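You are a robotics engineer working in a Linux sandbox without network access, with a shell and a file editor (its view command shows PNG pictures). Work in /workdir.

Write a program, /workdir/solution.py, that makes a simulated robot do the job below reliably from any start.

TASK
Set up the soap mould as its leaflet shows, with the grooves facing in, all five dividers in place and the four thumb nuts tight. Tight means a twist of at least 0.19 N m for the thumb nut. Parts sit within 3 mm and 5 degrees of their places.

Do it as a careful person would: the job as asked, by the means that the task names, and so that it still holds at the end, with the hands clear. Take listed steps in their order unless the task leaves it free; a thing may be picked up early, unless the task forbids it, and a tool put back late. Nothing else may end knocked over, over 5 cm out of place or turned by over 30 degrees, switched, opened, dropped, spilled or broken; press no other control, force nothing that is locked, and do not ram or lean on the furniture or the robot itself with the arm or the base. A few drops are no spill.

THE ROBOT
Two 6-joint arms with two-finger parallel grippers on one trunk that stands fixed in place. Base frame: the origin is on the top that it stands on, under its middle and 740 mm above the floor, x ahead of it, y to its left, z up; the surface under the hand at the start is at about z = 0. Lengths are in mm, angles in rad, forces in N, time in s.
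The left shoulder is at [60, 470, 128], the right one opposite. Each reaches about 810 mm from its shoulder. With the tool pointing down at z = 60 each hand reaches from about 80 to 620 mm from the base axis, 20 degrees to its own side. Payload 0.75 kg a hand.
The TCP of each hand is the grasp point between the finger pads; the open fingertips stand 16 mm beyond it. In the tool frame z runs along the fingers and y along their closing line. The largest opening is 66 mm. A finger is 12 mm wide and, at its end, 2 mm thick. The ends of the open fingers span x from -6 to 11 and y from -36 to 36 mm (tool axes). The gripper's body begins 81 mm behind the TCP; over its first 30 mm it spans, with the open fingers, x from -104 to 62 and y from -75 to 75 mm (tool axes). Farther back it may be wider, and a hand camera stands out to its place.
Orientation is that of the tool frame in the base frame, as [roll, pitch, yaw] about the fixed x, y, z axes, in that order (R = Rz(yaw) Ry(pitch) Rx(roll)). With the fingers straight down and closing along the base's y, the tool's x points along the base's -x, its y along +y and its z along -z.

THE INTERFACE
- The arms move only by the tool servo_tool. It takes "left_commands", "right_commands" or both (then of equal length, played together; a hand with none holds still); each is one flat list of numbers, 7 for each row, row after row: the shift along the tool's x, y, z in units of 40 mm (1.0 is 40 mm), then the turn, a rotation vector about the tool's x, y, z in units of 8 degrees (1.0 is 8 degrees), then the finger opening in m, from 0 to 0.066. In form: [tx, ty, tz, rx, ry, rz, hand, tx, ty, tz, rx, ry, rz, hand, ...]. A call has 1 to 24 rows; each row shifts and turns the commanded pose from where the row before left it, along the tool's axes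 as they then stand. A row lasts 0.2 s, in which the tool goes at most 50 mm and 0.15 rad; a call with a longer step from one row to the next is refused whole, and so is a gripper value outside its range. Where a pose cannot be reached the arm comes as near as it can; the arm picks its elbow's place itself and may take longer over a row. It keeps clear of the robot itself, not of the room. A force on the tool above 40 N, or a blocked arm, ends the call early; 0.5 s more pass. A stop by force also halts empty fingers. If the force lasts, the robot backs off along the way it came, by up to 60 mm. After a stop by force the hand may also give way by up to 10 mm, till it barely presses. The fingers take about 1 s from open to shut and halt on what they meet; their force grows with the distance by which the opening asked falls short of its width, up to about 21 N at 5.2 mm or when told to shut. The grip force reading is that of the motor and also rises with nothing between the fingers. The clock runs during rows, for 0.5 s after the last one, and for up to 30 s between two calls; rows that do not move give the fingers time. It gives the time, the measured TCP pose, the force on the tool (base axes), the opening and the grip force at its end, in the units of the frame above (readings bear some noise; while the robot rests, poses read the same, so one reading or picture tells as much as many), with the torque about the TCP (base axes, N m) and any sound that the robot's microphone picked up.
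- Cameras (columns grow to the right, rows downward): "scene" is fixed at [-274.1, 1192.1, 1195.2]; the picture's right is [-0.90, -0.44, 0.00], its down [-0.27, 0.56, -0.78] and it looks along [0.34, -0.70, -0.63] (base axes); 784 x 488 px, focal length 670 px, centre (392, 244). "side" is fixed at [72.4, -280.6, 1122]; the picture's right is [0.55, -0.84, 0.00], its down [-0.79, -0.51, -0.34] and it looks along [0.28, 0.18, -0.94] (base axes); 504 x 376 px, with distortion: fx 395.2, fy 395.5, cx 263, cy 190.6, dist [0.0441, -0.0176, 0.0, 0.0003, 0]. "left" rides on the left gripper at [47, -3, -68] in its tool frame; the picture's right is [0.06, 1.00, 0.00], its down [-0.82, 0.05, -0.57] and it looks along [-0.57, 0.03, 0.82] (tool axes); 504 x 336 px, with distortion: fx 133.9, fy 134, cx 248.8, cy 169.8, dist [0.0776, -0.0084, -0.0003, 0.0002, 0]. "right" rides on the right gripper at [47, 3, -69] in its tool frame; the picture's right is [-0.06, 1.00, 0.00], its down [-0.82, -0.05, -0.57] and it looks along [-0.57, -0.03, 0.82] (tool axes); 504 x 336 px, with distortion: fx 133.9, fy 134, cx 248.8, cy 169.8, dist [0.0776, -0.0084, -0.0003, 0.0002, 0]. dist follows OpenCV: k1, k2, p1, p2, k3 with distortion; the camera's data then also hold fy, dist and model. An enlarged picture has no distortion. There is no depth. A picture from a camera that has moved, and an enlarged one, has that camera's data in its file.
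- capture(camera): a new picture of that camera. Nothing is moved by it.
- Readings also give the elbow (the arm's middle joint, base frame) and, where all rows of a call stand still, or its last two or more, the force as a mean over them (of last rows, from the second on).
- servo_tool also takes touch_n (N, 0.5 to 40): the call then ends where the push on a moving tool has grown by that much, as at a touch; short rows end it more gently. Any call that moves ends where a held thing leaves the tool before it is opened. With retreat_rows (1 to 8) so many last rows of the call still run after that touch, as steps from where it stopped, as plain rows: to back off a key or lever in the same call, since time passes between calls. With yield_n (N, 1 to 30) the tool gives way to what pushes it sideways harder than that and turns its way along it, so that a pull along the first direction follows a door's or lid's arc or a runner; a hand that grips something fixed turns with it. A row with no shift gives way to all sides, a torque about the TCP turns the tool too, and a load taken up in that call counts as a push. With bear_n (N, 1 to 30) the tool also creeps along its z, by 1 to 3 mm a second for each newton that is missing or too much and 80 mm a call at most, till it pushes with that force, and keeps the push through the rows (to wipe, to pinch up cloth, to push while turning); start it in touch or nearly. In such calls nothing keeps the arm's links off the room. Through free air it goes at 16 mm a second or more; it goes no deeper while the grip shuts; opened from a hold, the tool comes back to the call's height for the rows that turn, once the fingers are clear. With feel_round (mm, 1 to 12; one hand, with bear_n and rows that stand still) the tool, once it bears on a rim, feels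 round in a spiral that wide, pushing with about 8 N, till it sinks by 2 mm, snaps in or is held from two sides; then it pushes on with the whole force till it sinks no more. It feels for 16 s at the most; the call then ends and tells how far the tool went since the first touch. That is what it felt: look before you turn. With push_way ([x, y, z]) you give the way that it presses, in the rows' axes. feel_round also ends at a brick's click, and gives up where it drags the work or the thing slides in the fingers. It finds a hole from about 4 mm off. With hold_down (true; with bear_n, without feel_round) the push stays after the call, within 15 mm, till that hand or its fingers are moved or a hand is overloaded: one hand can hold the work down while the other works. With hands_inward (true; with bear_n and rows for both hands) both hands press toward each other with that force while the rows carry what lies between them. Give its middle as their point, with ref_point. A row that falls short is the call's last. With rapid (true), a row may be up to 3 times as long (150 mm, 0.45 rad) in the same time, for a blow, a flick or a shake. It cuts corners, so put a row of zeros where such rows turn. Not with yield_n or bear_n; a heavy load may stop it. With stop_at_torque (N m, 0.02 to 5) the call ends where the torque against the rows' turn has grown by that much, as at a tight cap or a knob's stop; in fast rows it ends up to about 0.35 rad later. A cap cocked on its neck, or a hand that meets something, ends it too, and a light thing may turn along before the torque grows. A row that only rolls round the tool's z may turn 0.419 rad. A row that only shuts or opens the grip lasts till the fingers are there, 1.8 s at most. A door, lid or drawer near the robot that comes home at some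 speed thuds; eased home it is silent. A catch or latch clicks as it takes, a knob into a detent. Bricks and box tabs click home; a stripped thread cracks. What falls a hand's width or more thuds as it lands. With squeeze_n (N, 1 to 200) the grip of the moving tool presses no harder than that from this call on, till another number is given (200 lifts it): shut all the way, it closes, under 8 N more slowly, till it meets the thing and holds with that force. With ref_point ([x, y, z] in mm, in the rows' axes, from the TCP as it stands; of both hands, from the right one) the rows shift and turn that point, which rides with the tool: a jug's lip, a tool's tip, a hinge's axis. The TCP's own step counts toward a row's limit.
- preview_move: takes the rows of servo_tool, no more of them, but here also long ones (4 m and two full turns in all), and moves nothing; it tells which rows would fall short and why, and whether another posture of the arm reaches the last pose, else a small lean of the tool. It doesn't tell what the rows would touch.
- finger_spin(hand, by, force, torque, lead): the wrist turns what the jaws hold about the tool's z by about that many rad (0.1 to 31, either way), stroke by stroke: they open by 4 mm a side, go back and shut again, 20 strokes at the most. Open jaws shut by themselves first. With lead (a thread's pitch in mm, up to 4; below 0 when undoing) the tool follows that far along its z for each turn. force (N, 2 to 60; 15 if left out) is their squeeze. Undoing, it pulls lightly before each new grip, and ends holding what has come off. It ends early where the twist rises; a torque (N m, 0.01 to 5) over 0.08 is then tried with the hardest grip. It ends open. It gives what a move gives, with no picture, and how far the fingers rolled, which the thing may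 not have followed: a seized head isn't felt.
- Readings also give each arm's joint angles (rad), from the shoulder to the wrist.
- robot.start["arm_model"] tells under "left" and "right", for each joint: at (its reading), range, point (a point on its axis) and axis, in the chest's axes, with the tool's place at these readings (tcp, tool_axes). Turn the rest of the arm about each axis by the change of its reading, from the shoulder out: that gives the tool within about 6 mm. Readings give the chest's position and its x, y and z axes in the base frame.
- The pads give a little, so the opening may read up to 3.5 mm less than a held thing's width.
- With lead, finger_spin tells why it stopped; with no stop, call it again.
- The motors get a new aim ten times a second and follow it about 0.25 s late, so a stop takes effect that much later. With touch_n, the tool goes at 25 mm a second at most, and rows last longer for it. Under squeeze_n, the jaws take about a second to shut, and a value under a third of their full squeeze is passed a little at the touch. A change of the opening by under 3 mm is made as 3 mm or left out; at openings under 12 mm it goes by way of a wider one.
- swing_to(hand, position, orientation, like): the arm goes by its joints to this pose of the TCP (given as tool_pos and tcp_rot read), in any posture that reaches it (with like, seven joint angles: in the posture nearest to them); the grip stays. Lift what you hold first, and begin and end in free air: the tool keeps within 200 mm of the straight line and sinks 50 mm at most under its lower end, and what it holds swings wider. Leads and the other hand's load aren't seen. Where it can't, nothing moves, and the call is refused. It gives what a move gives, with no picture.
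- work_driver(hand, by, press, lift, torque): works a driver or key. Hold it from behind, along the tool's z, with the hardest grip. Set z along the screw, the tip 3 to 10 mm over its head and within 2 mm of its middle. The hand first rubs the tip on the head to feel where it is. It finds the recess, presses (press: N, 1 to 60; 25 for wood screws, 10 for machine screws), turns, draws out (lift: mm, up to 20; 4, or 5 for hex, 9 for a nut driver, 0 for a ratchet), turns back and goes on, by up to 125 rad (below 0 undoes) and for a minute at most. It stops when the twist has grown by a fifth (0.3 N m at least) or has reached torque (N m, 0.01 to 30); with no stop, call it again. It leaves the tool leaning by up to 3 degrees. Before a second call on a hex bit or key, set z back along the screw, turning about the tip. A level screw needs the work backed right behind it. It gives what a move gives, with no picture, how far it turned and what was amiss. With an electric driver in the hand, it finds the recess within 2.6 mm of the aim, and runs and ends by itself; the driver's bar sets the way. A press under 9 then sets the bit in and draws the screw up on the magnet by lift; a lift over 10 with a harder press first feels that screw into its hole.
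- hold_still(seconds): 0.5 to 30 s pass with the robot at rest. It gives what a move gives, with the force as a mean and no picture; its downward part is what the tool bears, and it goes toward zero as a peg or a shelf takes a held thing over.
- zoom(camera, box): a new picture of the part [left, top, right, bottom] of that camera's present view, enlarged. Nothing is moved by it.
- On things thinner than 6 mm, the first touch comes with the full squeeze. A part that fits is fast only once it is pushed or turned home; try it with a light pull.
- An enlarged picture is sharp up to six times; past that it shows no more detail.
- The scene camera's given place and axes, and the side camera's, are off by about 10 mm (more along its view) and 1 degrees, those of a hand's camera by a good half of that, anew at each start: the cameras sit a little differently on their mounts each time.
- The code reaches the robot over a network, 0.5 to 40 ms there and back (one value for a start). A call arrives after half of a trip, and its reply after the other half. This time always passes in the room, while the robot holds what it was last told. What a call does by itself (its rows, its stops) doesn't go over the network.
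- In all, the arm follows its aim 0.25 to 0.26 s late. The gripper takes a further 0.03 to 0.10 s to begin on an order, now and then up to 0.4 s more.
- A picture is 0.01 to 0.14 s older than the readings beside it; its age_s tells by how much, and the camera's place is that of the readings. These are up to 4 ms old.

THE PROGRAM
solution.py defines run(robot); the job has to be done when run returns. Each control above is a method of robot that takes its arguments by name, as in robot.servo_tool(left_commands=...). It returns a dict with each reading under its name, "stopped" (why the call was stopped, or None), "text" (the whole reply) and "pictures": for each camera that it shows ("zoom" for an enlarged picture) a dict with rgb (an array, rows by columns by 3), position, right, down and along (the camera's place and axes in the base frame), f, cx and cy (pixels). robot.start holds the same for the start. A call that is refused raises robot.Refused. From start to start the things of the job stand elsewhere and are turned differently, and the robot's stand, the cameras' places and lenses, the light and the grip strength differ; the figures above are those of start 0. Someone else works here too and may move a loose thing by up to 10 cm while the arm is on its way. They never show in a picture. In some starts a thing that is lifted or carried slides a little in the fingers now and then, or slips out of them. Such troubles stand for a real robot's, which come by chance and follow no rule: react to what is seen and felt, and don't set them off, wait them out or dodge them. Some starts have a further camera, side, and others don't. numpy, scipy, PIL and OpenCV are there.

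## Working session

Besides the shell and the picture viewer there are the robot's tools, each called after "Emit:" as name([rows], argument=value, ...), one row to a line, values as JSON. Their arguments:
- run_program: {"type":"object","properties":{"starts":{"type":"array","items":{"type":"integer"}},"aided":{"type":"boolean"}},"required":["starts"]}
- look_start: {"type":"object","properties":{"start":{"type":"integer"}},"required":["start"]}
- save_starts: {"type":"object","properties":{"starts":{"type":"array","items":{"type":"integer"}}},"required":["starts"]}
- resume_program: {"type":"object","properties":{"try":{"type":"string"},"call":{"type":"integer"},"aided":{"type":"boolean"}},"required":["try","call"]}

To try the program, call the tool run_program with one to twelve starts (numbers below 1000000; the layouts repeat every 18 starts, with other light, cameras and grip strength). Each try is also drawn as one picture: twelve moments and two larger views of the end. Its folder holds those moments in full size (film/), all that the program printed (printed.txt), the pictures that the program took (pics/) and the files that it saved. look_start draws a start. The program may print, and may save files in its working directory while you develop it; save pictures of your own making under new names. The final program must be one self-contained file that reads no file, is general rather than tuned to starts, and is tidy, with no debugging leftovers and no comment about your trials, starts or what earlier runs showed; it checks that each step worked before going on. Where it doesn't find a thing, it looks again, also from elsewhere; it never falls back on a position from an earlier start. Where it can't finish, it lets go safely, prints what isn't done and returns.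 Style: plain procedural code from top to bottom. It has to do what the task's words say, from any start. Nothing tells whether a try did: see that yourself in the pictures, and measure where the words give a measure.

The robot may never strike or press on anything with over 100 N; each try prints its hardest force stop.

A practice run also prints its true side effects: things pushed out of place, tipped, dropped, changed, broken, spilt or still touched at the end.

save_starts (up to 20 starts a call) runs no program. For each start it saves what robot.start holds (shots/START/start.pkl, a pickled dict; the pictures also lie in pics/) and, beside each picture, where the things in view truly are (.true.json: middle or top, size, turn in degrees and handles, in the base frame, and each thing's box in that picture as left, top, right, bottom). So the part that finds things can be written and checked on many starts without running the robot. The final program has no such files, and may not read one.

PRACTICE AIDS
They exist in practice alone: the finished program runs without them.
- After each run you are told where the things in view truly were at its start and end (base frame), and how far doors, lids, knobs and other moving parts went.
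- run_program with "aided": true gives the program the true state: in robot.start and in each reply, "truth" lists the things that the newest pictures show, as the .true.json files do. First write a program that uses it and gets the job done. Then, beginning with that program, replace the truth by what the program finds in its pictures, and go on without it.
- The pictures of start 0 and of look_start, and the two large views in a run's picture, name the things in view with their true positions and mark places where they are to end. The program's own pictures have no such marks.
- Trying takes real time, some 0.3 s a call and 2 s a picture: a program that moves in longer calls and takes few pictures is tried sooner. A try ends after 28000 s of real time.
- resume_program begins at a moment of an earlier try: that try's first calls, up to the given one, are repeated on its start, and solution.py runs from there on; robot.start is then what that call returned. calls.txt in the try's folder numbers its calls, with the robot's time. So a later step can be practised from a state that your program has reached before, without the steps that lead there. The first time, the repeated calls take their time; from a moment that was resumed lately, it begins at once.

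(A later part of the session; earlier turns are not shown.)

```bash
cd /workdir && cat src/f_find.py
```

```text
# ---------------------------------------------------------------- finding things

CELL = 2.0                                 # mm for each pixel of a plan view
FOUND = {**dict.fromkeys(JOB, 0.22), "long wall": 0.19, "short wall": 0.19, "nut": 0.17}   # the least match of a part
SURE = 0.3                                 # a match that leaves no doubt
TABLE = np.array([-260, 420, -620, 620])   # the area that is searched: x from, to, y from, to


def height_map(things, area):
    """The height of these things above the table, as a plan view."""
    heights, tops = np.zeros((int((area[3] - area[2]) / CELL), int((area[1] - area[0]) / CELL)), np.float32), []
    for thing in things:
        tops += [apply(world(thing.frame), list(product(*box.T))) for box in BOXES[thing.kind]]
    for corners in sorted(tops, key=lambda corners: corners[:, 2].max()):
        hull = cv2.convexHull(((corners[:, :2] - area[::2]) / CELL).astype(np.int32))
        cv2.fillConvexPoly(heights, hull, float(corners[:, 2].max()))
    return heights


def map_at(image, area, points):
    """The values of a plan view at these points."""
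    column, row = np.moveaxis(((points[..., :2] - area[::2]) / CELL).astype(int), -1, 0)
    return image[np.clip(row, 0, len(image) - 1), np.clip(column, 0, image.shape[1] - 1)]


def plan_view(views, colour, area, z, blockers, plane=np.eye(4)):
    """What the views show at height z over a plane: that colour's share, edges by doubled angle, brightness."""
    x, y = np.meshgrid(np.arange(area[0], area[1], CELL), np.arange(area[2], area[3], CELL))
    grid = apply(plane, np.stack([x, y, z + 0 * x], -1))
    total = np.zeros((*x.shape, 5), np.float32)
    for view in views:
        uv = project(view, grid)
        inside = ((uv > 2) & (uv < view.size - 3)).all(-1)
        clear = inside[::4, ::4].copy()
        if clear.any():
            clear[clear] = ~hidden(view, grid[::4, ::4][clear], blockers)
            weight = inside * cv2.resize(cv2.erode(clear.astype(np.float32), None), x.shape[::-1])
            weight /= 1 + (norm(grid - world(view.frame)[:3, 3]) / view.f / CELL) ** 2
            rgb = sample(view.rgb, uv)
            gx, gy = (cv2.Sobel(rgb, cv2.CV_32F, *d, scale=1 / 8) for d in ((1, 0), (0, 1)))
            xx, yy, xy = (gx * gx).sum(-1), (gy * gy).sum(-1), (gx * gy).sum(-1)
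            scale = weight / (xx + yy + (0.015 * rgb.sum(-1) + 2) ** 2)
            total += np.stack([weight * looks_like(rgb, colour), scale * (xx - yy), scale * 2 * xy,
                               weight * rgb.mean(-1), weight], -1)
    return total[..., :4] / (total[..., 4:] + 0.1)


def peaks(score, yaws, area, count, length, width):
    """The best places (score, x, y, yaw), each blanking a strip of this size around it."""
    found, score = [], score.copy()
    for _ in range(count):
        row, column = np.unravel_index(score.argmax(), score.shape)
        found.append((score[row, column], area[0] + CELL * column, area[2] + CELL * row, yaws[row, column]))
        strip = cv2.boxPoints(((float(column), float(row)), (length / CELL, width / CELL), float(yaws[row, column])))
        cv2.fillConvexPoly(score, strip.round().astype(np.int32), 0)
    return found


def disc_scores(plan):
    """How much each place of a plan view looks like a nut or a knob: a dark spot with a brighter surround."""
    light = cv2.blur(plan[..., 3], (3, 3))
    ring = [np.roll(light, (round(10 * np.sin(a)), round(10 * np.cos(a))), (0, 1)) for a in np.arange(12) * np.pi / 6]
    contrast = np.percentile(ring, 30, axis=0) / (cv2.GaussianBlur(plan[..., 3], (0, 0), 2.5) + 15)
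    return np.maximum(np.log(contrast + 1e-3), 0) * cv2.GaussianBlur(plan[..., 0], (0, 0), 2.5)


def rectangle_scores(plan, length, width):
    """How much each place of a plan view looks like the middle of a top face of this size, and at which yaw."""
    size, side = np.array(plan.shape[1::-1]), int(np.hypot(*plan.shape[:2]))
    long, wide = int(length / CELL / 2), max(round(width / CELL / 2), 1)
    best, yaws = np.zeros(plan.shape[:2], np.float32), np.zeros(plan.shape[:2])
    for yaw in np.arange(0, 180, 2.5):
        warp = cv2.getRotationMatrix2D(tuple(size / 2), yaw, 1)
        warp[:, 2] += (side - size) / 2
        colour, cos2, sin2, _ = cv2.split(cv2.warpAffine(plan, warp, (side, side)))
        edge = cos2 * np.float32(np.cos(2 * yaw * DEG)) + sin2 * np.float32(np.sin(2 * yaw * DEG))
        sides = cv2.blur(cv2.dilate(np.maximum(-edge, 0), np.ones((3, 1))), (2 * long + 1, 1))
        ends = cv2.blur(cv2.dilate(np.maximum(edge, 0), np.ones((1, 3))), (1, 2 * wide + 1)) + 0.1
        score = cv2.blur(colour, (2 * long - 1, 2 * wide - 1)) ** 2
        score *= np.sqrt(abs(np.roll(sides, wide, 0) * np.roll(sides, -wide, 0)))
        score *= np.sqrt(np.sqrt(np.roll(ends, long, 1) * np.roll(ends, -long, 1)))
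        score = cv2.warpAffine(score, warp, tuple(size), flags=cv2.WARP_INVERSE_MAP | cv2.INTER_LINEAR)
        yaws[score > best], best = yaw, np.maximum(best, score)
    return best, yaws


def sight_base():
    """Guesses (match, pose) at the base from the hands' cameras, where they now are."""
    views, area, guesses = [pinned([snap(arm.camera)])[0] for arm in cell.arms], (0, 700, -600, 600), []
    for plan in [plan_view([view], "white", area, PLATE_TOP, []) for view in views]:
        for _, x, y, yaw in peaks(*rectangle_scores(plan, 268, 190), area, 3, 22, 22):
            base = new_thing("base", level(x, y, 0, yaw - 90))
            believe(base.frame, base.frame.T, (15, 15, 0.1), (0.01, 0.01, 3))
            free = [believe(view.frame, view.frame.mean, 10, 3) for view in views]
            fit(views, [base], free + [base.frame], [base], 80, 4)
            guesses.append((borne_out([base]), base.frame.T))
            print("base", round(_, 2), x, y, yaw, round(base.match, 2), base.shown, to_vec(base.frame.T) / U)  #D
    return guesses


def find_base():
    """The base's pose, looked for from other places too while there is doubt; or None."""
    guesses = sight_base()
    for x, y, z in ((260, 130, 260), (200, 300, 280), (380, 200, 240)):
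        if all(match < 0.28 for match, _ in guesses):
            for arm in cell.arms:
                travel(arm, hand_pose(x, np.sign(arm.shoulder[1]) * y, z, 0))
            guesses += sight_base()
    match, place = max(guesses, key=lambda guess: guess[0])
    return place if match > 0.2 else None


def settle_on_base(place):
    """Fit the base and the fixed cameras to each other, and move everything into the base's frame.

    As the arms may hide the base, the cameras look both before and after they are parked.
    """
    whole, near = [], []
    for _ in range(2):
        whole += [snap(camera) for camera in cell.cameras]
        near += [snap_across(camera, place[:3, 3] + 50 * Z, 380) for camera in cell.cameras]
        for arm in cell.arms:
            park(arm)
    base = new_thing("base", place)
    free = [believe(camera.frame, camera.frame.T, 12, 1) for camera in cell.cameras]
    fit(whole, [base], free + [believe(base.frame, place, (12, 12, 0.1), (0.01, 0.01, 2))], [base], 80)
    print("mould", round(base.match, 2), base.shown, to_vec(base.frame.T) / U)  #D
    back = inv(base.frame.T)
    for arm in cell.arms:
        arm.root = back @ arm.root
    note_reading(cell.reading)
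    # The mat lies under the base and the leaflet leans behind it; the fit below finds just where.
    cell.base, cell.mat = new_thing("base", np.eye(4)), new_thing("mat", level(72, 0, 0))
    leaflet = new_thing("leaflet", pose((339, 0, 136), turn(31 * DEG * Y) @ turn(90 * DEG * Z)))
    cell.things = [cell.base, cell.mat, leaflet]
    free = [believe(frame, back @ frame.T, 8, 0.5) for frame in free]
    free += [believe(cell.mat.frame, cell.mat.frame.T, (15, 15, 0.3), (0.01, 0.01, 2)),
             believe(leaflet.frame, leaflet.frame.T, 5, 1.5)]
    fit(whole + near, cell.things, free, cell.things, 8, 4)
    show("mould", None, near + whole, cell.things)  #D
    cell.cameras = [camera for camera in cell.cameras if adopt(camera, near)]


def expect_part(part, mm, degrees):
    believe(part.frame, part.frame.T, mm, degrees)
    if part.kind == "nut":
        part.frame.cov[5] = part.frame.cov[:, 5] = 1e-8 * np.eye(6)[5]


def best_views(views, T):
    """The views that show this place in most detail."""
    def detail(view):
        uv = project(view, T[:3, 3])
        shown = (uv > 0).all() and (uv < view.size).all() and not hidden(view, T[None, :3, 3], [])[0]
        return shown * view.f / norm(T[:3, 3] - world(view.frame)[:3, 3])
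    return sorted(views, key=detail, reverse=True)[:7]


def try_pose(views, kind, T, mm, degrees, tries, blockers, loose=()):
    """A part fitted to the views from this pose on; the loose frames give way during the fit."""
    part = new_thing(kind, T)
    expect_part(part, mm, degrees)
    fit(best_views(views, T), [part], [part.frame, *loose], blockers + [part], tries)
    for frame in loose:
        frame.T = frame.mean
    part.match = min(part.match, 0.1 + 3 * part.weakest) * ramp(part.shown, 15, 40)
    return part


def grooves_right(views, kind, T, blockers):
    """The pose of a wall, turned so that its grooves are on the side where the views show them."""
    top, vote = HALF[kind][2], 0
    spots = [((8, z), Y) for z in np.linspace(5 - top, top - 5, 4)] + [((5.5, top), Z), ((5.5, -top), -Z)] * 2
    grooves = LONG_GROOVES if kind == "long wall" else SHORT_GROOVES
    for view, side in product(best_views(views, T), (1, -1)):
        S = T @ level(0, 0, 0, 90 - 90 * side)
        eye = apply(inv(S), world(view.frame)[:3, 3])
        rows = [[(g + x, *at) for x in (0, -9, 9)]
                for g in grooves for at, face in spots if unit(eye - (g, *at)) @ face > 0.3]
        if rows:
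            points = apply(S, rows)
            uv = project(view, points)
            clear = ((uv > 1) & (uv < view.size - 2)).all(-1)
            clear &= ~hidden(view, points.reshape(-1, 3), blockers).reshape(-1, 3)
            rgb = sample(view.rgb, uv)[clear.all(1)]
            contrast = norm(rgb[:, :1] - rgb[:, 1:]).min(1) / (norm(rgb).max(1) + 10)
            vote += side * (np.minimum(contrast, 0.4) - 0.12).sum()
    print("      grooves", round(vote, 2))  #D
    return T if vote >= 0 else T @ level(0, 0, 0, 180)


def best_nut_turn(views, nut, loose=()):
    """The fit, from among all ways that a nut can lie, that explains the most edges."""
    leans = [(0, 0), (0, 180), *product(range(0, 360, 45), (45, 90, 135))]
    poses = [nut.frame.T] + [level(*nut.frame.T[:3, 3], yaw) @ pose(R=turn(lean * DEG * Y)) for yaw, lean in leans]
    for mm, degrees in ((3.5, 14), (1.5, 6)):
        guesses = [try_pose(views, "nut", T, mm, degrees, 8, others(nut), loose) for T in poses]
        guesses.sort(key=lambda guess: (0.12 - guess.match) * guess.shown)
        poses = [guess.frame.T for guess in guesses[:10]]
    rival = [t for t in guesses if t.frame.T[:3, 2] @ poses[0][:3, 2] < 0.9][:1]  #D
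    print("      nut turns", [(round(tilt(t.frame.T) / DEG), round(float(t.match), 2), round((t.match - 0.12) * t.shown)) for t in guesses[:1] + rival])  #D
    return guesses[0]


def best_turn(views, part):
    """The best fit among the ways that the part could be turned in its place.

    One that stands is seldom overturned; one that slopes may lie farther along its length than it seemed.
    """
    if part.kind == "nut":
        return best_nut_turn(views, part)
    T, blockers = part.frame.T, others(part)
    views, turns, flipped = best_views(views, T), [T], T @ pose(R=turn(np.pi * X))
    if "wall" in part.kind:
        turns = [grooves_right(views, part.kind, P, blockers) for P in (T, flipped)]
    elif "divider" in part.kind and tilt(T) > 0.5:
        turns.append(flipped)
    if abs(T[2, 0]) > 0.07 and part.match > FOUND[part.kind]:
        turns += [turns[0] @ pose(shift * X) for shift in range(-40, 41, 10) if shift]
    guesses = [try_pose(views, part.kind, P, 2.5, 2, 6, blockers) for P in turns]
    guesses[0].match += 0.07 * (abs(T[2, 2]) > 0.9)
    print("      turns", [round(float(t.match), 2) for t in guesses])  #D
    best = max(guesses, key=lambda guess: guess.match)
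    return try_pose(views, part.kind, best.frame.T, 1.5, 1, 4, blockers)


def likely_poses(views, kind, area, ground, lying, count, plane=np.eye(4)):
    """Hints (score, pose) from plan views at parts of this kind that stand or lie on the ground over a plane."""
    rest = pose(R=turn(lying * 90 * DEG * X))
    length, width, height = abs(rest[:3, :3] @ HALF[kind]) * 2
    tops = {"lid": [16, height], "nut": [11]}.get(kind, [height])
    plans = [plan_view(views, shape.colour, area, ground + top, cell.things, plane)
             for shape, top in zip(SHAPES[kind], tops)]
    if kind == "nut":
        found = peaks(disc_scores(plans[0] * (ground < 95)[..., None]), 0 * ground, area, count, 30, 30)
    else:
        scores, yaws = rectangle_scores(plans[0], length - 20 * (kind == "long wall"), width)
        if kind == "lid":
            scores *= cv2.dilate(disc_scores(plans[1]), np.ones((9, 9))) + 0.05
        found = peaks(scores, yaws, area, count, length, 22)
    return [(score, plane @ level(x, y, map_at(ground, area, np.array([x, y])) + height / 2, yaw) @ rest)
            for score, x, y, yaw in found if score > found[0][0] / 6]


def core_clearance(kind, T):
    """The least gap between the known things and the inner bulk of a part at this pose."""
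    return clearance(moved_balls(T, BULK[kind] * 0.8), cell.things)


def stands_free(part):
    """Whether the part keeps out of the things that are already known."""
    spine = np.c_[apply(part.frame.T, np.linspace(-X, X, 21) * (HALF[part.kind][0] - 10)), np.zeros(21)]
    twins = [thing for thing in cell.things if thing.kind == part.kind]
    return core_clearance(part.kind, part.frame.T) > -2.5 and clearance(spine, twins) > 1


def loose_parts(kinds):
    return [thing for thing in cell.things if thing.kind in kinds and not thing.place]


def placed_parts(kind):
    return [thing for thing in cell.things if thing.kind == kind and thing.place]


def missing(kind):
    return len(JOB[kind]) - sum(thing.kind == kind for thing in cell.things)


def open_numbers(kind):
    return set(range(len(JOB[kind]))) - {part.place.number for part in placed_parts(kind)}


def find_in_mould(views, kind):
    """Add the missing parts of this kind that sit in their places, or on the ledges above them."""
    for number in open_numbers(kind) if missing(kind) else ():
        goal = cell.base.frame.T @ JOB[kind][number]
        guesses = [try_pose(views, kind, shifted(goal, height * Z), (1.5, 1.5, 3), 2, 8, cell.things)
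                  for height in [0] + LEDGES[kind]]
        part = max(guesses, key=lambda guess: guess.match)
        print("  in mould", kind, number, [round(t.match, 2) for t in guesses], (part.frame.T[:3, 3] - goal[:3, 3]).round(1))  #D
        if missing(kind) and part.match > FOUND[kind] + 0.05 and stands_free(part):
            cell.things.append(best_turn(views, part))


def ways_to_rest(kind):
    """Whether a part of this kind can stand (0), or lie on its side too (1)."""
    return [0] if kind in ("lid", "nut") else [0, 1]


def guess_parts(views, kind, lying, propped):
    """Parts of this kind, roughly fitted wherever the plan view of the table hints at one."""
    if not missing(kind) or lying not in ways_to_rest(kind):
        return []
    ground = height_map([thing for thing in cell.things if propped or thing.kind in ("mat", "base")], TABLE)
    ground = cv2.morphologyEx(ground, cv2.MORPH_OPEN, np.ones((5, 5)))
    if kind == "lid" or (propped and kind != "nut"):
        ground = cv2.dilate(ground, np.ones((41, 41)))
    degrees = (15, 15, 3) if lying or propped else (3, 3, 2)
    guesses = [try_pose(views, kind, T, (5, 5, 6), degrees, 24, cell.things)
               for _, T in likely_poses(views, kind, TABLE, ground, lying, missing(kind) + 3)]
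    return [guess for guess in guesses if guess.match > 0.1]


def guess_fallen(views, kind):
    """Parts of this kind, roughly fitted on level and sloping planes round the spot where one was last lost."""
    area = np.array([-1, 1, -1, 1]) * int(HALF[kind][0] + 70)
    ground, hints = height_map([], area), []
    for slope, heading in [(0, 0), *product((22, 44), range(0, 360, 45))]:
        for height, lying in product(range(-5, 116, 20), ways_to_rest(kind)):
            plane = level(*cell.lost[:2], height, heading) @ pose(R=turn(slope * DEG * Y))
            hints += likely_poses(views, kind, area, ground, lying, 2, plane)
    poses = [T for _, T in sorted(hints, key=lambda hint: -hint[0]) if core_clearance(kind, T) > -8]
    guesses = [try_pose(views, kind, T, 6, 12, 24, cell.things) for T in poses[:60]]
    print("  fallen", [(k, round(float(g.match), 2), *g.frame.T[:3, 3].round().tolist()) for k, g in sorted(enumerate(guesses), key=lambda e: -e[1].match) if stands_free(g)][:4])  #D
    return [guess for guess in guesses if guess.match > FOUND[kind] + 0.04]


def admit(views, guesses):
    """Add the best of these guesses to the known things, as long as parts are missing."""
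    for part in sorted(guesses, key=lambda guess: -guess.match):
        if missing(part.kind) and (part.kind == "nut" or stands_free(part)):
            first = part.match  #D
            part = best_turn(views, part)
            print("  find", part.kind, part.frame.T[:3, 3].round(), round(first, 2), round(part.match, 2), part.shown)  #D
            if part.match > FOUND[part.kind] and stands_free(part):
                cell.things.append(part)


def find_parts(views):
    """Add the missing parts that these views show to the known things; long and short walls compete."""
    for lying, propped in ((0, 0), (1, 0), (1, 1), (0, 1)):
        for kinds in (["lid"], ["long divider"], ["short divider"], ["bar"], ["long wall", "short wall"], ["nut"]):
            guesses = [guess for kind in kinds for guess in guess_parts(views, kind, lying, propped)]
            admit(views, [best_turn(views, guess) for guess in guesses] if len(kinds) > 1 else guesses)


def find_fallen(views, kind):
    """Search harder for the parts of this kind that are missing or in doubt."""
    doubtful = [part for part in loose_parts([kind]) if part.match < SURE]
    for part in doubtful:
        cell.things = others(part)
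    if missing(kind):
        admit(views, doubtful + guess_fallen(views, kind))


def take_stock(views, kind):
    """Drop the loose parts that the views do not bear out and the placed ones that moved; find the missing ones."""
    for part in loose_parts(JOB) + placed_parts(kind):
        guess = try_pose(views, part.kind, world(part.frame), 1.5, 1.5, 4, others(part))
        part.match, moved = guess.match, gap(guess.frame.T, world(part.frame))[0] > 4
        if (moved and part.match > SURE) if part.place else (moved or part.match < FOUND[part.kind]):
            print("  gone", part.kind, part.frame.T[:3, 3], guess.match)  #D
            cell.things = others(part)
    if kind:
        find_in_mould(views, kind)
    find_parts(views)


def look_around(kind=None):
    """Find where the base and all loose parts now are (those of this kind may be in the mould); returns the views."""
    for arm in cell.arms:
        park(arm)
    views = overview()
    if cell.surveys:
        fit(views, landmarks() + [cell.mat], [expect_base(6)] + expect_cameras(), cell.things, 40)
    for arm in cell.arms:
        views += survey(arm)
    cell.surveys += 1
    dump(views, kind)  #D
    take_stock(views, kind)
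    compare() if not kind else 0  #D
    return views
```

```bash
cd /workdir && cat src/g_plan.py src/e_look.py
```

```text
# ---------------------------------------------------------------- planning
# A part gets to its goal in legs. Each leg is one arm with one grip, and ends at the goal,
# on a free spot where the part can stand, or in the air where the other hand takes it.

HOVER = 45
PRESS = 7       # how far below a part's top the soft arm is aimed to drag it


def new_grip(T, width, cost, final):
    return Record(T=T @ pose(-PAD), width=width, cost=cost, final=final)


def slab_grips(kind, offsets, depth):
    grips = []
    for side_up, x, facing, lean in product((0, 90, 180, 270), offsets, (0, 180), range(-48, 49, 8)):
        wide, deep = HALF[kind][1:] if side_up % 180 == 0 else HALF[kind][:0:-1]
        z = max(deep - depth, 4 - deep + 5 * abs(np.sin(lean * DEG)))
        T = pose(R=turn(side_up * DEG * X)) @ hand_pose(x, 0, z, facing, lean)
        grips.append(new_grip(T, 2 * wide, (lean / 50) ** 2 + (x / 40) ** 2, side_up == 0))
    return grips


GRIPS = {"long wall": slab_grips("long wall", (-27, -14, 14, 27), 12),
         "short wall": slab_grips("short wall", (-38, -9, 0, 9, 38), 12),
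         "long divider": slab_grips("long divider", (-30, -14, 14, 30), 8),
         "short divider": slab_grips("short divider", (-40, -8, 0, 8, 40), 7),
         "bar": slab_grips("bar", (-25, 0, 25), 7),
         "lid": [new_grip(hand_pose(0, 0, 15, facing, lean), 28.6, (lean / 25) ** 2, True)
                 for facing, lean in product(range(0, 360, 15), range(-32, 33, 8))],
         "nut": [new_grip(hand_pose(0, 0, 1.5 - 2 * (lean == 0), facing, lean) @ pose((lean == 0) * X), 25.2,
                          abs(lean) / 150, lean == 0)
                 for facing, lean in product(range(0, 360, 15), range(-180, 180, 12))]}


def new_place(T, use, cost, number=None):
    return Record(frame=new_frame(T, cell.base.frame if use == "goal" else None), use=use, cost=cost, number=number)


def free_spots(part):
    """Places where the part could stand clear of everything else."""
    heights, margin = height_map(others(part), TABLE), np.ones((13, 13), np.uint8)
    firm = height_map([thing for thing in others(part) if thing.kind in ("mat", "base", "lid")], TABLE)
    free = (cv2.dilate(heights, margin) - cv2.erode(firm, margin) < 0.5) & (heights < LID_TOP + 4)
    rests = [(np.eye(4), 3)] + [(pose(R=turn(lean * DEG * Y)), 5) for lean in (90, 180) if part.kind == "nut"]
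    spots = []
    for (rest, cost), x, y, yaw in product(rests, range(-140, 200, 35), range(-175, 246, 35), range(0, 360, 45)):
        points = apply(level(x, y, 0, yaw) @ rest, BULK[part.kind][:, :3])
        under = map_at(heights, TABLE, points)
        if (points[:, :2] > (-165, -195)).all() and map_at(free, TABLE, points).all() and np.ptp(under) < 0.5:
            T = level(x, y, under[0] - points[:, 2].min(), yaw) @ rest
            spots.append(new_place(T, "rest", cost + np.hypot(x, y) / 400))
    return sorted(spots, key=lambda spot: norm(spot.frame.T[:2, 3]))[:120 * len(rests) + 120]


def meeting_points():
    middle = sum(shoulder_of(arm) for arm in cell.arms) / 2
    return [new_place(level(-40, middle[1], 150, yaw) @ pose(R=turn(side_up * DEG * X)), "air", 7)
            for yaw, side_up in product(range(0, 360, 45), range(0, 360, 45))]


def open_goals(kind):
    """The places that are still empty. Where a rod is at the end of the reach, its nut goes on leaning a little."""
    goals = []
    for number in open_numbers(kind):
        T = JOB[kind][number]
        if kind == "nut":
            wrist = T[:3, 3] + (HAND + 35) * Z
            home = min((apply(inv(cell.base.frame.T), shoulder_of(arm)) - wrist for arm in cell.arms), key=norm)
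            T = turned(T, np.clip((norm(home) - 595) / HAND, 0, 0.08) * unit(np.cross(Z, home)), T[:3, 3])
        spins = {"nut": range(0, 360, 30), "long wall": [0], "short wall": [0]}.get(kind, (0, 180))
        goals += [new_place(T @ level(0, 0, 0, spin), "goal", 0, number) for spin in spins]
    return goals


def way_is_clear(part, place):
    """Whether no other loose part lies in this place or above it."""
    bulk = moved_balls(world(place.frame), BULK[part.kind])
    balls = np.vstack([bulk + (0, 0, height, 0) for height in range(0, LEDGES[part.kind][0] + 8, 4)])
    return clearance(balls, [other for other in loose_parts(JOB) if other is not part]) > 4.5


def strain(arm, tools):
    """How awkward each of these tool poses is for the arm; infinite where it is out of reach."""
    span = norm(wrist_of(tools) - shoulder_of(arm))
    cost, near = np.full(span.shape, np.inf), (span < 602) & (span > 220) & (tools[..., 2, 2] < -0.55)
    if near.any():
        q = joints_for(arm, tools[near])
        slack = np.minimum(q - JOINT_LOW, JOINT_HIGH - q).min(-1)
        cost[near] = np.where(slack < 0, np.inf, ramp(slack, 0.25, 0) ** 2 + 3 * ramp(span[near], 560, 602) ** 3)
    return cost + (1 + tools[..., 2, 2])


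def failed_before(tools):
    """How often something has failed at each of these tool poses."""
    near = [(norm(tools[:, :3, 3] - T[:3, 3]) < 12) & (tools[:, :3, 0] @ T[:3, 0] > 0.95) for T in cell.failed]
    return sum(near, np.zeros(len(tools)))


def leg_costs(part, grips, place):
    """For each arm and grip, the cost of having the part at this place; poses that failed before cost more."""
    tools = world(place.frame) @ np.array([grip.T for grip in grips])
    raised = tools.copy()
    raised[:, 2, 3] += {"goal": LEDGES[part.kind][0] + 8, "air": 0}.get(place.use, HOVER)
    cost = np.array([grip.cost / 4 if place.use != "goal" else grip.cost if grip.final else np.inf for grip in grips])
    return [cost + 1.2 * failed_before(tools) + strain(arm, np.array([tools, raised])).max(0) for arm in cell.arms]


def approach_opening(grip):
    return min(grip.width + 14, 66)


def padded(balls):
    return np.c_[balls[:, :3], np.minimum(1.4 * balls[:, 3], balls[:, 3] + 5)]


def crowding(arm, part, grip, place):
    """The cost of how near the hand comes to other things when it has the part at this place."""
    T = world(place.frame) @ grip.T
    balls = np.vstack([moved_balls(T, hand_balls(approach_opening(grip))), link_balls(arm, T)[:6]])
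    if min(clearance(balls + (0, 0, height, 0), others(part)) for height in (1, 24)) < 0:
        return np.inf
    least = min(clearance(padded(balls) + (0, 0, height, 0), others(part)) for height in (6, 24))
    return 2 * ramp(least, 6, 0) ** 2 + 8 * ramp(least, 1, -3)


def hands_apart(giver, taker):
    return ball_gap(*(moved_balls(grip.T, hand_balls(approach_opening(grip))) for grip in (giver, taker))) > 14


def plan_legs(part, holder=None):
    """The cost of bringing the part to an open goal, and the cheapest legs (arm, grip, place).

    A part that an arm holds already begins with that arm and the grip that it has.
    """
    grips = ([holder.grip] if holder else []) + GRIPS[part.kind]
    places = [new_place(world(part.frame), "start", np.inf)]
    places += [goal for goal in open_goals(part.kind) if way_is_clear(part, goal)]
    if "divider" not in part.kind:
        places += free_spots(part)
    if part.kind not in ("lid", "nut"):
        places += meeting_points()
    use, toll = np.array([place.use for place in places]), np.array([place.cost for place in places])
    cost, checked = np.stack([leg_costs(part, grips, place) for place in places], -1), set()
    if holder:
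        first = int(holder is cell.arms[1])
        cost[:, :, 0], cost[first, 0, 0], checked = np.inf, 0, {(first, 0, 0)}
    for _ in range(1500):
        ahead = np.where(use == "goal", 0, np.inf) * np.ones((2, 1))
        for _ in range(4):
            leaving = cost + (ahead + toll)[:, None]
            taking = cost + leaving.min(2, keepdims=True)
            best = taking.min(1)
            ahead = np.where(use == "goal", 0, np.where(use == "air", best[::-1], best.min(0)))
        if not np.isfinite(ahead[0, 0]):
            break
        legs, steps, at, sound = [], [], 0, True
        while use[at] != "goal" and sound:
            a = 1 - a if use[at] == "air" else best[:, at].argmin()
            g = taking[a, :, at].argmin()
            if use[at] == "air" and not hands_apart(legs[-1][1], grips[g]):
                cost[a, g, at], sound = np.inf, False
            steps += [(a, g, at), (a, g, leaving[a, g].argmin())]
            at = steps[-1][2]
            legs.append((cell.arms[a], grips[g], places[at]))
        fresh = set(steps) - checked
        for a, g, p in fresh:
            cost[a, g, p] += crowding(cell.arms[a], part, grips[g], places[p])
        checked |= fresh
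        if sound and not fresh:
            return ahead[0, 0], legs
    return np.inf, []


def likely_pushes(part):
    """Fingertip strokes (start, shift, on top) that would give a hemmed-in part more room, the best first.

    A stroke pushes the part from behind or, less surely, drags it by pressing on its top. Those that
    were tried before count for less.
    """
    P, points, pushes = part.frame.T, apply(part.frame.T, BULK[part.kind][:, :3]), []
    open_ground = height_map(others(part), TABLE) < max(points[:, 2].min(), MAT_TOP) + 4
    room = cv2.distanceTransform(open_ground.astype(np.uint8), cv2.DIST_L2, 3) * CELL

    def worth(shifts):
        gaps = [map_at(room, TABLE, points + share * shifts) for share in (0.5, 1)]
        return np.minimum(gaps[1], 45).mean() - 100 * np.mean(np.equal(gaps, 0))
    top = P[:3, 3] + (HALF[part.kind] / (abs(P[2, :3]) + 1e-6)).min() * Z
    for quarter, length in product(range(4), (30, 50, 80)):
        way = turn(quarter * 90 * DEG * Z) @ unit(P[:3, 0] * (1, 1, 0))
        sideways = np.cross(Z, way)
        along, across = (points - P[:3, 3]) @ way, (points - P[:3, 3]) @ sideways
        spread = np.mean(along ** 2 + across ** 2)
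        pushes.append((0.4 * (worth(length * way) - worth(0)), top - PRESS * Z, length * way, True))
        for offset in np.linspace(-1, 1, 2 * int(np.ptp(across) / 30) + 3)[1:-1] * np.ptp(across) / 2:
            near = abs(across - offset) < 9
            rear = near & (along < along[near].min() + 12)
            contact = P[:3, 3] + along[rear].min() * way + offset * sideways
            contact[2] = (points[rear, 2].min() + points[rear, 2].max()) / 2 - 5
            share = (spread + across * offset) / (spread + offset ** 2)   # a push off the middle turns the part
            gain = worth(length * np.outer(share, way)) - worth(0)
            pushes += [(gain, contact - back * way, (length + back) * way, False) for back in (7, 12)]
    pushes = [((gain - norm(shift) / 40) / 4 ** sum(norm(apply(T, TIP) - start) < 12 for T in cell.failed),
               start, shift, on_top) for gain, start, shift, on_top in pushes]
    return [push for gain, *push in sorted(pushes, key=lambda push: -push[0]) if gain > 0]


def plan_push(part):
    """The arm, the pose of its shut fingers at a hemmed-in part, and the shift that moves that part clear; or None."""
    for tip, shift, on_top in likely_pushes(part):
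        heading = np.arctan2(shift[1], shift[0]) / DEG
        leans = [0 * X] + [0.4 * turn((heading + side) * DEG * Z)[1] for side in range(0, 360, 45)]
        tools = np.array([turned(hand_pose(*tip, heading + facing) @ pose(-TIP), lean, tip)
                          for facing, lean in product(range(0, 360, 90), leans)])
        stations = [[shifted(T, d) for T in tools] for d in (HOVER * Z, 0 * Z, shift)]
        costs = np.array([strain(arm, np.array(stations)).max(0) + failed_before(tools) for arm in cell.arms])
        for a, k in sorted(zip(*np.nonzero(costs < 1)), key=lambda choice: costs[choice]):
            balls = np.vstack([moved_balls(tools[k], hand_balls(0)), link_balls(cell.arms[a], tools[k])[:6]])
            balls = balls + (0, 0, PRESS, 0)
            steps = [height * Z for height in (8, 16, 30)] + [share * shift for share in np.linspace(0, 1, 5)]
            if ((on_top or clearance(balls, [part]) > 2) and
                    all(clearance(padded(balls) + (*step, 0), others(part)) > 1 for step in steps)):
                return cell.arms[a], tools[k], shift
    return None

# ---------------------------------------------------------------- looking

def snap(camera, centre=None, times=1):
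    """A view from the camera, enlarged about a point of the cell."""
    lens, back = camera.lens, inv(world(camera.frame))
    size = np.array(lens["rgb"].shape[1::-1])
    middle, half = size / 2, size / 2 / times
    if centre is not None:
        local = apply(back, centre)
        flat = local[:2] / max(local[2], 1)
        bulge = np.polyval([*lens.get("dist", (0, 0))[1::-1], 1], min(flat @ flat, 4))
        middle = np.clip((lens["cx"], lens["cy"]) + lens["f"] * flat * bulge, half, size - half)
    reply = cell.robot.zoom(camera=camera.name, box=[*map(float, middle - half), *map(float, middle + half)])
    balls = moved_balls(back, robot_balls(cell.arms)) * (1, 1, 1, 1 if camera.frame.parent else 1.45)
    return new_view(reply["pictures"]["zoom"], camera.frame, camera.white, balls)


def snap_across(camera, centre, width):
    """A view that shows about so many mm around a point."""
    span = camera.lens["rgb"].shape[0] / camera.lens["f"] * norm(centre - world(camera.frame)[:3, 3])
    return snap(camera, centre, np.clip(span / width, 1, 6))


def pinned(views):
    """These views, no longer riding on the hand that took them."""
    frame = new_frame(world(views[0].frame))
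    for view in views:
        view.frame = frame
    return views


def landmarks():
    """The base and the parts that are in place on it."""
    return [cell.base] + [thing for thing in cell.things if thing.place and thing.kind != "nut"]


def borne_out(things):
    """The share of these things' edges that the last fit found."""
    return sum(thing.match * thing.shown for thing in things) / max(sum(thing.shown for thing in things), 60)


def expect_base(mm):
    """The base is loose on the mat, and may have slid by about so much."""
    return believe(cell.base.frame, cell.base.frame.T, (mm, mm, 0.01), (0.002, 0.002, 0.3 * mm))


def expect_cameras():
    """The frames of the fixed cameras, with the little play that their calibration leaves."""
    return [believe(camera.frame, camera.frame.mean, 1, 0.07) for camera in cell.cameras]


def balance_white(camera, views):
    """Take the base plate's colour in these views for the camera's white."""
    plate, colours = np.array([(x, y, PLATE_TOP) for x in range(-80, 81, 10) for y in range(-120, 121, 10)], float), []
    for view in views:
        uv = project(view, plate)
        clear = ((uv > 1) & (uv < view.size - 2)).all(1) & ~hidden(view, plate, [])
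        colours += list(sample(view.rgb, uv[None])[0, clear])
    if len(colours) > 40:
        white = np.median(colours, 0) * camera.white
        camera.white = white / white.mean()


def adopt(camera, views):
    """Keep the pose that was fitted to a fixed camera; tells whether its views of the base bear that pose out."""
    views = [view for view in views if view.frame is camera.frame]
    fit(views, [cell.base], [believe(camera.frame, camera.frame.T, 0.1, 0.01)], cell.things, 1, 1)
    balance_white(camera, views)
    print("camera", camera.name, round(cell.base.match, 2), cell.base.shown, camera.white)  #D
    return borne_out([cell.base]) > 0.2


def locate_hand(arm, views, marks, tries=8):
    """Fit the hand's pose to the fixed things in its views, and learn from that."""
    slopes = expect_tool(arm)
    fit(views, marks, [arm.frame], cell.things, tries)
    good = borne_out(marks) > 0.2
    show("hand", arm, views, marks)  #D
    if good:
        learn(arm, slopes)
    else:
        arm.frame.T = arm.frame.mean
    return good


def finger_thing(arm, side):
    shape, tip = new_shape("black"), arm.width / 2
    add_line(shape, (8.5, side * (tip + 1.2), 15.4), (14.4, side * (tip + 15), -15), X, (-0.3, side, 0.6))
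    add_line(shape, (-1.6, side * (tip - 0.1), 15.4), (-20.2, side * (tip + 5.1), -35), (0.4, -side, 0), -X)
    add_line(shape, (6.5, side * (tip - 0.1), 15.4), (-1.6, side * (tip - 0.1), 15.4), (0, -side, -0.2), Z)
    return Record(shapes=[shape], frame=arm.frame)


def locate_camera_on_hand(arm):
    """Find how the camera sits on the hand, from the fingers' edges at two openings."""
    mount = believe(arm.camera.frame, arm.camera.frame.T, 5, 0.6)
    for opening in (66, 26, 66):
        set_opening(arm, opening)
        view, fingers = snap(arm.camera, arm.frame.T[:3, 3], 2), [finger_thing(arm, side) for side in (-1, 1)]
        view.balls = view.balls[:0]
        fit([view], fingers, [mount], [], 40)
        print("mount", arm.name, to_vec(inv(mount.mean) @ mount.T) / np.r_[1, 1, 1, DEG, DEG, DEG], [round(f.match, 2) for f in fingers])  #D
        if min(finger.match for finger in fingers) > 0.25:
            mount.mean, mount.cov = mount.T, 2 * mount.spread
        mount.T = mount.mean


def hand_pose(x, y, z, facing, lean=0):
    """Fingers down, the camera looking toward `facing` and the fingers tipped that way by `lean` (degrees)."""
    return pose((x, y, z), turn(facing * DEG * Z) @ DOWN @ turn(-lean * DEG * Y))


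def calibrate(arm):
    """Look at the base from several sides, to learn where the hand truly is."""
    side, base = np.sign(arm.shoulder[1]), landmarks()
    viewpoints = [(-20, 110, 190, -90, 0), (-60, 50, 170, 0, 10), (70, 110, 170, -160, 0),
                  (0, 20, 180, -100, -25), (110, 120, 160, -80, 20)]
    for k, (x, y, z, facing, lean) in enumerate(viewpoints):
        travel(arm, hand_pose(x, side * y, z, side * facing, lean))
        if k == 0:
            locate_camera_on_hand(arm)
        view = snap(arm.camera)
        if locate_hand(arm, [view], base, 60 if k < 2 else 16) and k == 0:
            balance_white(arm.camera, [view])


def survey(arm):
    """Views from above of the mould and the arm's half of the mat, from other places each time."""
    side, views = np.sign(arm.shoulder[1]), []
    out, along, facing = [(0, 0, 0), (40, 30, 25), (-60, -30, -25), (20, 80, 60), (-30, -70, -60)][cell.surveys % 5]
    set_opening(arm, 66)
    for x, y, z in ((-20, 40, 260), (140, 150, 210), (150, 350, 210), (-20, 350, 210), (-20, 190, 210)):
        travel(arm, hand_pose(x + out, side * (y + along), z, side * facing))
        corners = apply(world(arm.camera.frame), [(-80, -60, 100), (80, -60, 100)])
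        taken = [snap(arm.camera)] + [snap(arm.camera, corner, 2) for corner in corners]
        locate_hand(arm, taken[:1], landmarks() + [cell.mat])
        views += pinned(taken)
    park(arm)
    return views


def overview():
    """Views of the whole mat from the fixed cameras."""
    return [snap_across(camera, np.array([70, y, 20.0]), 520) for camera in cell.cameras for y in (-330, 0, 330)]
```

```bash
cd /workdir && n=$(grep -n "DROP long divider" runs/042_start1013/log.txt | head -1 | cut -d: -f1) && sed -n "$n,$((n+135))p" runs/042_start1013/log.txt | cut -c1-190
```

```text
   DROP long divider [ 96. -98. 138.]
CHECKPOINT long divider call 614 t 781.5 real 1232 cpu 182
A long divider slipped out of the fingers.
   LOST long divider
Looking for a long divider again.
      travel [-0.7 -1.7  5.2] 0.98 
      travel [ 1.4 -2.4 -1.5] 1.22 
[110 c623] hand base:0.45/82 mat:0.43/96 left d[-1.1 -0.5  0.6  0.  -0.  -0. ]
      travel [ 4.1  3.3 -5.5] 0.71 
[111 c627] hand base:0.29/105 short wall:0.17/10 mat:0.46/84 left d[-0.4 -0.7  0.2 -0.   0.  -0. ]
      move [0.2 1.2 4. ] 0.48 
[112 c631] hand base:0.33/50 mat:0.51/97 left d[-0.1 -0.3 -0.5  0.1  0.  -0.1]
      move [ 0.6  0.8 -0.5] 0.26 
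[113 c635] hand base:0.33/43 long divider:0.16/36 long wall:0.12/6 mat:0.42/86 left d[ 0.7 -0.1 -0.4  0.1  0.1  0. ]
      move [-1.  -1.  -1.4] 0.04 
[114 c639] hand base:0.39/71 mat:0.44/87 left d[-0.9 -0.3  0.4  0.1 -0.  -0. ]
      travel [-1.1  0.1  5. ] 1.55 
      travel [ 2.1  0.1 -4.2] 1.12 
[115 c645] hand base:0.46/45 mat:0.45/90 right d[ 0.6 -0.2  0.5  0.1 -0.1 -0. ]
      travel [ 2.2  1.1 -1.3] 0.43 
[116 c649] hand base:0.38/58 mat:0.60/75 right d[ 0.7  0.8  0.1  0.2 -0.1 -0.1]
      move [0.8 0.8 3.5] 0.5 
[117 c653] hand base:0.27/48 mat:0.47/97 right d[ 0.4 -0.2 -0.  -0.   0.  -0.2]
      move [-2.  -0.7  4.2] 0.78 
[118 c657] hand base:0.15/39 long divider:0.12/38 long wall:0.02/5 mat:0.52/104 right d[ 0.2  0.4  0.5 -0.1  0.1 -0. ]
      move [ 0.3  0.1 -5.3] 1.16 
[119 c661] hand base:0.40/66 long divider:0.20/58 mat:0.48/89 right d[ 0.6  0.   0.   0.1  0.1 -0. ]
      move [1.  4.2 2.7] 1.33 
  DUMP 662
  in mould long divider 1 [np.float64(0.0), np.float64(0.01)] [ 0.3 -0.6 49.4]
      turns [0.28]
  find long divider [101. -74.  46.] 0.23 0.21 757
      turns [0.5, 0.43]
  find long divider [117. -99.  12.] 0.5 0.5 776
  missing []
  RESULT long divider ok 0 [([117.0, -98.0, 12.0], -90.0, 90), ([-22.0, 1.0, 43.0], -90.0, 0)]
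CHECKPOINT long divider call 663 t 844.1 real 1291 cpu 192
PUSH long divider right [117.47 -98.78  12.07] [  92.76 -146.86   21.88] [ 0.    0.39 -0.92] [62.    0.53  0.  ]
   HIGH HOVER 85
      travel [ 1.6 -2.7 -4.4] 1.0 
[120 c668] inspect long divider:0.53/592 mat:0.55/253 base:0.36/337 long wall:0.17/138 right d[ 0.3  0.1 -0.5 -0.  -0.2  0.1] part d[ 0.  -0.2 -0.  -0.8 -0.  -0. ]
      move [ 1.9 -0.9 -0.9] 0.16 
      move [ 0.1 -0.5  0.1] 0.29 
      move [-0.5  0.8 -0.8] 0.28 
   at push [-0.5  0.8  8.2] [2.1, -0.2, 3.9]
   pushed [-7.3  7.2  3.6] [-12.2, -3.8, 9.0]
      move [-1.8 -1.6 -1.6] 0.49 
   LOST long divider
Looking for a long divider again.
      travel [1.  2.1 6.1] 1.59 
      travel [ 0.6 -0.6 -6.6] 1.32 
[121 c683] hand base:0.48/68 mat:0.43/107 left d[-0.7 -0.9  0.1  0.1 -0.   0. ]
      travel [ 4.1  2.  -0.8] 0.3 
[122 c687] hand base:0.34/77 mat:0.56/68 left d[ 0.7 -0.3  0.3 -0.1 -0.   0. ]
      move [ 0.  -0.4  1.1] 0.14 
[123 c691] hand base:0.33/45 mat:0.62/74 left d[ 0.   0.1 -0.5  0.1  0.  -0.1]
      move [-0.9  0.3  4.2] 0.81 
[124 c695] hand base:0.49/82 mat:0.40/78 left d[-0.3 -0.2 -0.1 -0.   0.1 -0.1]
      move [-2.3  0.9  0.5] 0.33 
[125 c699] hand base:0.42/108 mat:0.36/99 left d[-0.7 -0.9 -0.1 -0.1  0.2  0. ]
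      travel [-1.2  0.7  2.1] 1.19 
      travel [ 2.6 -2.5 -5. ] 0.94 
[126 c705] hand base:0.44/50 mat:0.37/156 right d[-0.2 -0.8  0.3 -0.1  0.1  0.1]
      move [-0.8  2.2  0.4] 0.15 
[127 c709] hand base:0.32/77 mat:0.61/89 right d[ 0.6 -0.1  0.8  0.  -0.1  0.1]
      move [-1.3 -0.6  1.8] 0.19 
[128 c713] hand base:0.29/59 mat:0.68/81 right d[ 0.2 -0.3  0.1 -0.1 -0.1 -0.1]
      move [1.8 0.1 4.5] 0.56 
[129 c717] hand base:0.33/90 long divider:0.19/53 mat:0.53/118 right d[-0.  -0.2  0.   0.   0.   0.1]
      move [ 0.3  1.4 -3.4] 0.78 
[130 c721] hand base:0.38/113 mat:0.45/139 right d[-0.6 -0.2  0.3  0.1  0.1  0. ]
      move [-1.7  0.6  3.4] 0.77 
  DUMP 722
  in mould long divider 1 [np.float64(0.0), np.float64(0.01)] [-0.7 -0.1 48.9]
      turns [0.59]
  find long divider [-19.  19.  43.] 0.52 0.49 432
  COMPARE long divider 0.49 truth [-22.   1.  43.] y-90 t0 est-truth [ 3.3 17.6 -0.5] y90.0 t10.9
  missing []
  RESULT long divider bad 1 [([158.0, -91.0, 12.0], -78.0, 90), ([-22.0, 1.0, 43.0], -90.0, 0)]
CHECKPOINT long divider call 723 t 924.3 real 1382 cpu 202
PLAN long divider [-18.66  18.63  42.5 ] 0.3 r[x-14 l0]>goal(23,-1,43 y90 t0)
      travel [ 0.3 -2.3 -4.8] 0.97 
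[131 c729] inspect long divider:0.54/330 mat:0.34/454 base:0.46/395 right d[-0.4  0.4  0.4  0.1 -0.2 -0. ] part d[-0.4  0.8  0.2  1.7 -0.5 -0. ]
      turns [0.61]
      move [-2.4  0.5 -1.7] 0.37 
[132 c733] inspect long divider:0.60/182 mat:0.13/38 right d[ 0.  -0.1  0.4  0.1 -0.1 -0.1] part d[-0.1 -0.1 -0.5 -0.  -0.   0. ]
      move [0.2 0.7 0.4] 0.39 
      move [0.1 0.4 0.7] 0.38 
   at grip [-0.4 -0.2 -0.6 -0.3  0.2 -0. ] truth [-22.   1.  43.] y-90 t0 est-truth [ 2.7 17.2 -0.9] y90.0 t9.2
   closed 4.0 21.0
      move [-2.2 -3.1 -3.1] 0.86 
CHECKPOINT long divider call 738 t 942.5 real 1412 cpu 204
[133 c742] inspect long divider:0.50/449 mat:0.41/394 base:0.49/310 long divider:0.01/276 short wall:0.20/16 right d[ 0.1 -0.7 -0.2 -0.7 -0.3 -0.1] part d[-1.1 -0.4 -1.1  0.4 -5.9 -0.6]
CARRY long divider 0.1 r[x-11 l6]>goal(23,-0,43 y-90 t0)
      travel [2.1 2.9 3.1] 1.04 
[134 c748] inspect long divider:0.56/496 mat:0.53/284 base:0.44/205 long divider:0.00/377 short wall:0.03/194 right d[ 0.6 -0.4  0.8 -0.4 -0.1 -0.1] part d[-0.1  0.5  4.1 -0.5 -3.8  0.4]
      move [0.4 0.8 2. ] 0.2 
      move [-0.4 -0.1 -0.4] 0.33 
[135 c754] inspect long divider:0.58/488 mat:0.54/293 base:0.43/230 long divider:0.00/387 short wall:0.04/178 right d[-0.3 -0.1  0.1 -0.2  0.  -0.1] part d[-0.4  0.  -0.2 -0.  -0.1  0. ]
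   line up 0.62 -0.43 truth [21. 15. 96.] y89 t0 est-truth [ -0.1 -15.8   0.1] y-90.9 t0.1
      lower 44 [ 0.9 -0.7 -1.1] [-0.5, -0.7, 3.2]
[136 c760] inspect long divider:0.58/478 mat:0.52/297 base:0.44/239 long divider:0.00/400 short wall:0.05/172 right d[-0.  -0.2  0.2 -0.2  0.  -0.1] part d[-0.5  0.  -0.6  0.   4.4  0. ]
   ledge 50 50 1.2 [1.  0.8]
      lower 53 [ 0.8 -1.7  0.3] [-1.0, -2.0, -4.9]
      lower 44 [ 0.7  0.4 -2.1] [1.8, 0.5, 2.9]
[137 c767] inspect long divider:0.58/469 mat:0.51/289 base:0.46/241 long divider:0.00/401 short wall:0.05/189 right d[-0.1 -0.2  0.1 -0.3 -0.  -0.1] part d[-0.3 -0.  -0.6  0.1  4.8 -0.3]
   ledge 50 50 2 [1.3 1. ]
      lower 53 [ 1.4 -1.3  0.2] [-2.5, -2.9, -4.7]
      lower 44 [-0.2  0.1 -4.3] [0.9, 0.3, 2.1]
[138 c774] inspect long divider:0.57/467 mat:0.50/284 base:0.44/244 long divider:0.00/405 short wall:0.04/182 right d[-0.3 -0.3  0.2 -0.3 -0.1  0. ] part d[-0.4 -0.  -1.  -0.   6.5 -0.1]
   ledge 50 50 2.8 [1.1 0.9]
      lower 53 [2.6 2.  1.9] [5.5, 6.4, 0.4]
      lower 44 [ 0.6  0.6 -4.8] [-1.2, -2.1, 1.9]
[139 c781] inspect long divider:0.54/460 mat:0.48/282 base:0.44/244 long divider:0.00/415 short wall:0.07/195 right d[-0.3 -0.1  0.4 -0.3 -0.2  0. ] part d[-1.4  0.1 -1.2  0.1  7.   0.2]
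   ledge 50 50 2 [2.5 0.9]
      lower 64 [-0.4  0.9 -4.7] [4.3, 5.0, -3.1]
CHECKPOINT long divider call 783 t 1001.9 real 1535 cpu 208
[140 c787] inspect long divider:0.47/463 mat:0.46/283 base:0.42/225 long divider:0.00/402 short wall:0.05/186 right d[-0.4 -0.1  0.4 -0.2 -0.2  0. ] part d[-1.5  0.  -0.5  0.   4.8  0.2]
CARRY long divider 0.2 r[x-9 l18]>goal(21,-1,43 y89 t0)
      travel [-0.2  0.4 -1. ] 0.43 
[141 c793] inspect long divider:0.45/475 mat:0.48/286 base:0.43/213 long divider:0.00/416 short wall:0.04/116 right d[ 0.3  0.5  0.4  0.1 -0.2  0. ] part d[-1.1 -0.3 -2.  -1.3 10.   0.1]
CHECKPOINT long divider call 794 t 1013.7 real 1557 cpu 210
[142 c798] inspect long divider:0.45/491 mat:0.48/287 base:0.44/214 long divider:0.00/461 short wall:0.05/113 right d[ 0.1  0.   0.1  0.1  0.  -0. ] part d[-1.5  0.   0.1  0.   0.3  0. ]
CARRY long divider 0.2 r[x-8 l28]>goal(21,-1,43 y89 t0)
      move [ 0.6 -0.2  0.8] 0.23 
[143 c803] inspect long divider:0.41/477 mat:0.48/294 base:0.43/208 long divider:0.00/444 short wall:0.05/139 right d[ 0.2  0.2  0.2  0.  -0.1  0. ] part d[-3.5 -0.  -1.  -0.5  8.4  0.4]
      move [0.2 0.1 2.9] 0.3 
      move [-0.   1.4 -0.8] 0.32 
[144 c809] inspect long divider:0.07/540 mat:0.48/303 base:0.44/245 long divider:0.00/492 short wall:0.06/119 right d[ 0.1  0.4  0.2 -0.  -0.2 -0. ] part d[ 1.2  0.1 -3.5  0.7 -3.   2.3]
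[145 c809] inspectP long divider:0.16/579 mat:0.48/303 base:0.44/245 long divider:0.00/493 short wall:0.06/119 right d[ 0.1  0.4  0.1 -0.  -0.2 -0.1] part d[ 0.1  0.7  0.4  0.8 11.4  2.4]
      lower 64 [ 3.8  3.9 14.9] [0.8, 3.3, 6.2]
CHECKPOINT long divider call 811 t 1024.9 real 1592 cpu 213
[146 c815] inspect long divider:0.12/630 mat:0.48/321 base:0.35/273 long divider:0.00/355 short wall:0.05/138 right d[-0.2 -0.   0.2 -0.1 -0.1 -0.1] part d[ 1.   0.2  0.8 -0.1 -0.8  0.3]
[147 c815] inspectP long divider:0.16/573 mat:0.48/322 base:0.35/276 long divider:0.00/357 short wall:0.05/137 right d[-0.1 -0.1  0.2 -0.1 -0.1 -0.1] part d[-3.6 -1.4 -3.6  0.2 -8.3  3.3]
CARRY long divider 8.5 r[x-7 l47]>air(-40,107,150 y45 t0) l[x30 l24]>goal(21,-2,43 y89 t0)
      travel [ 0.6 -0.5 -4.9] 1.11 
```

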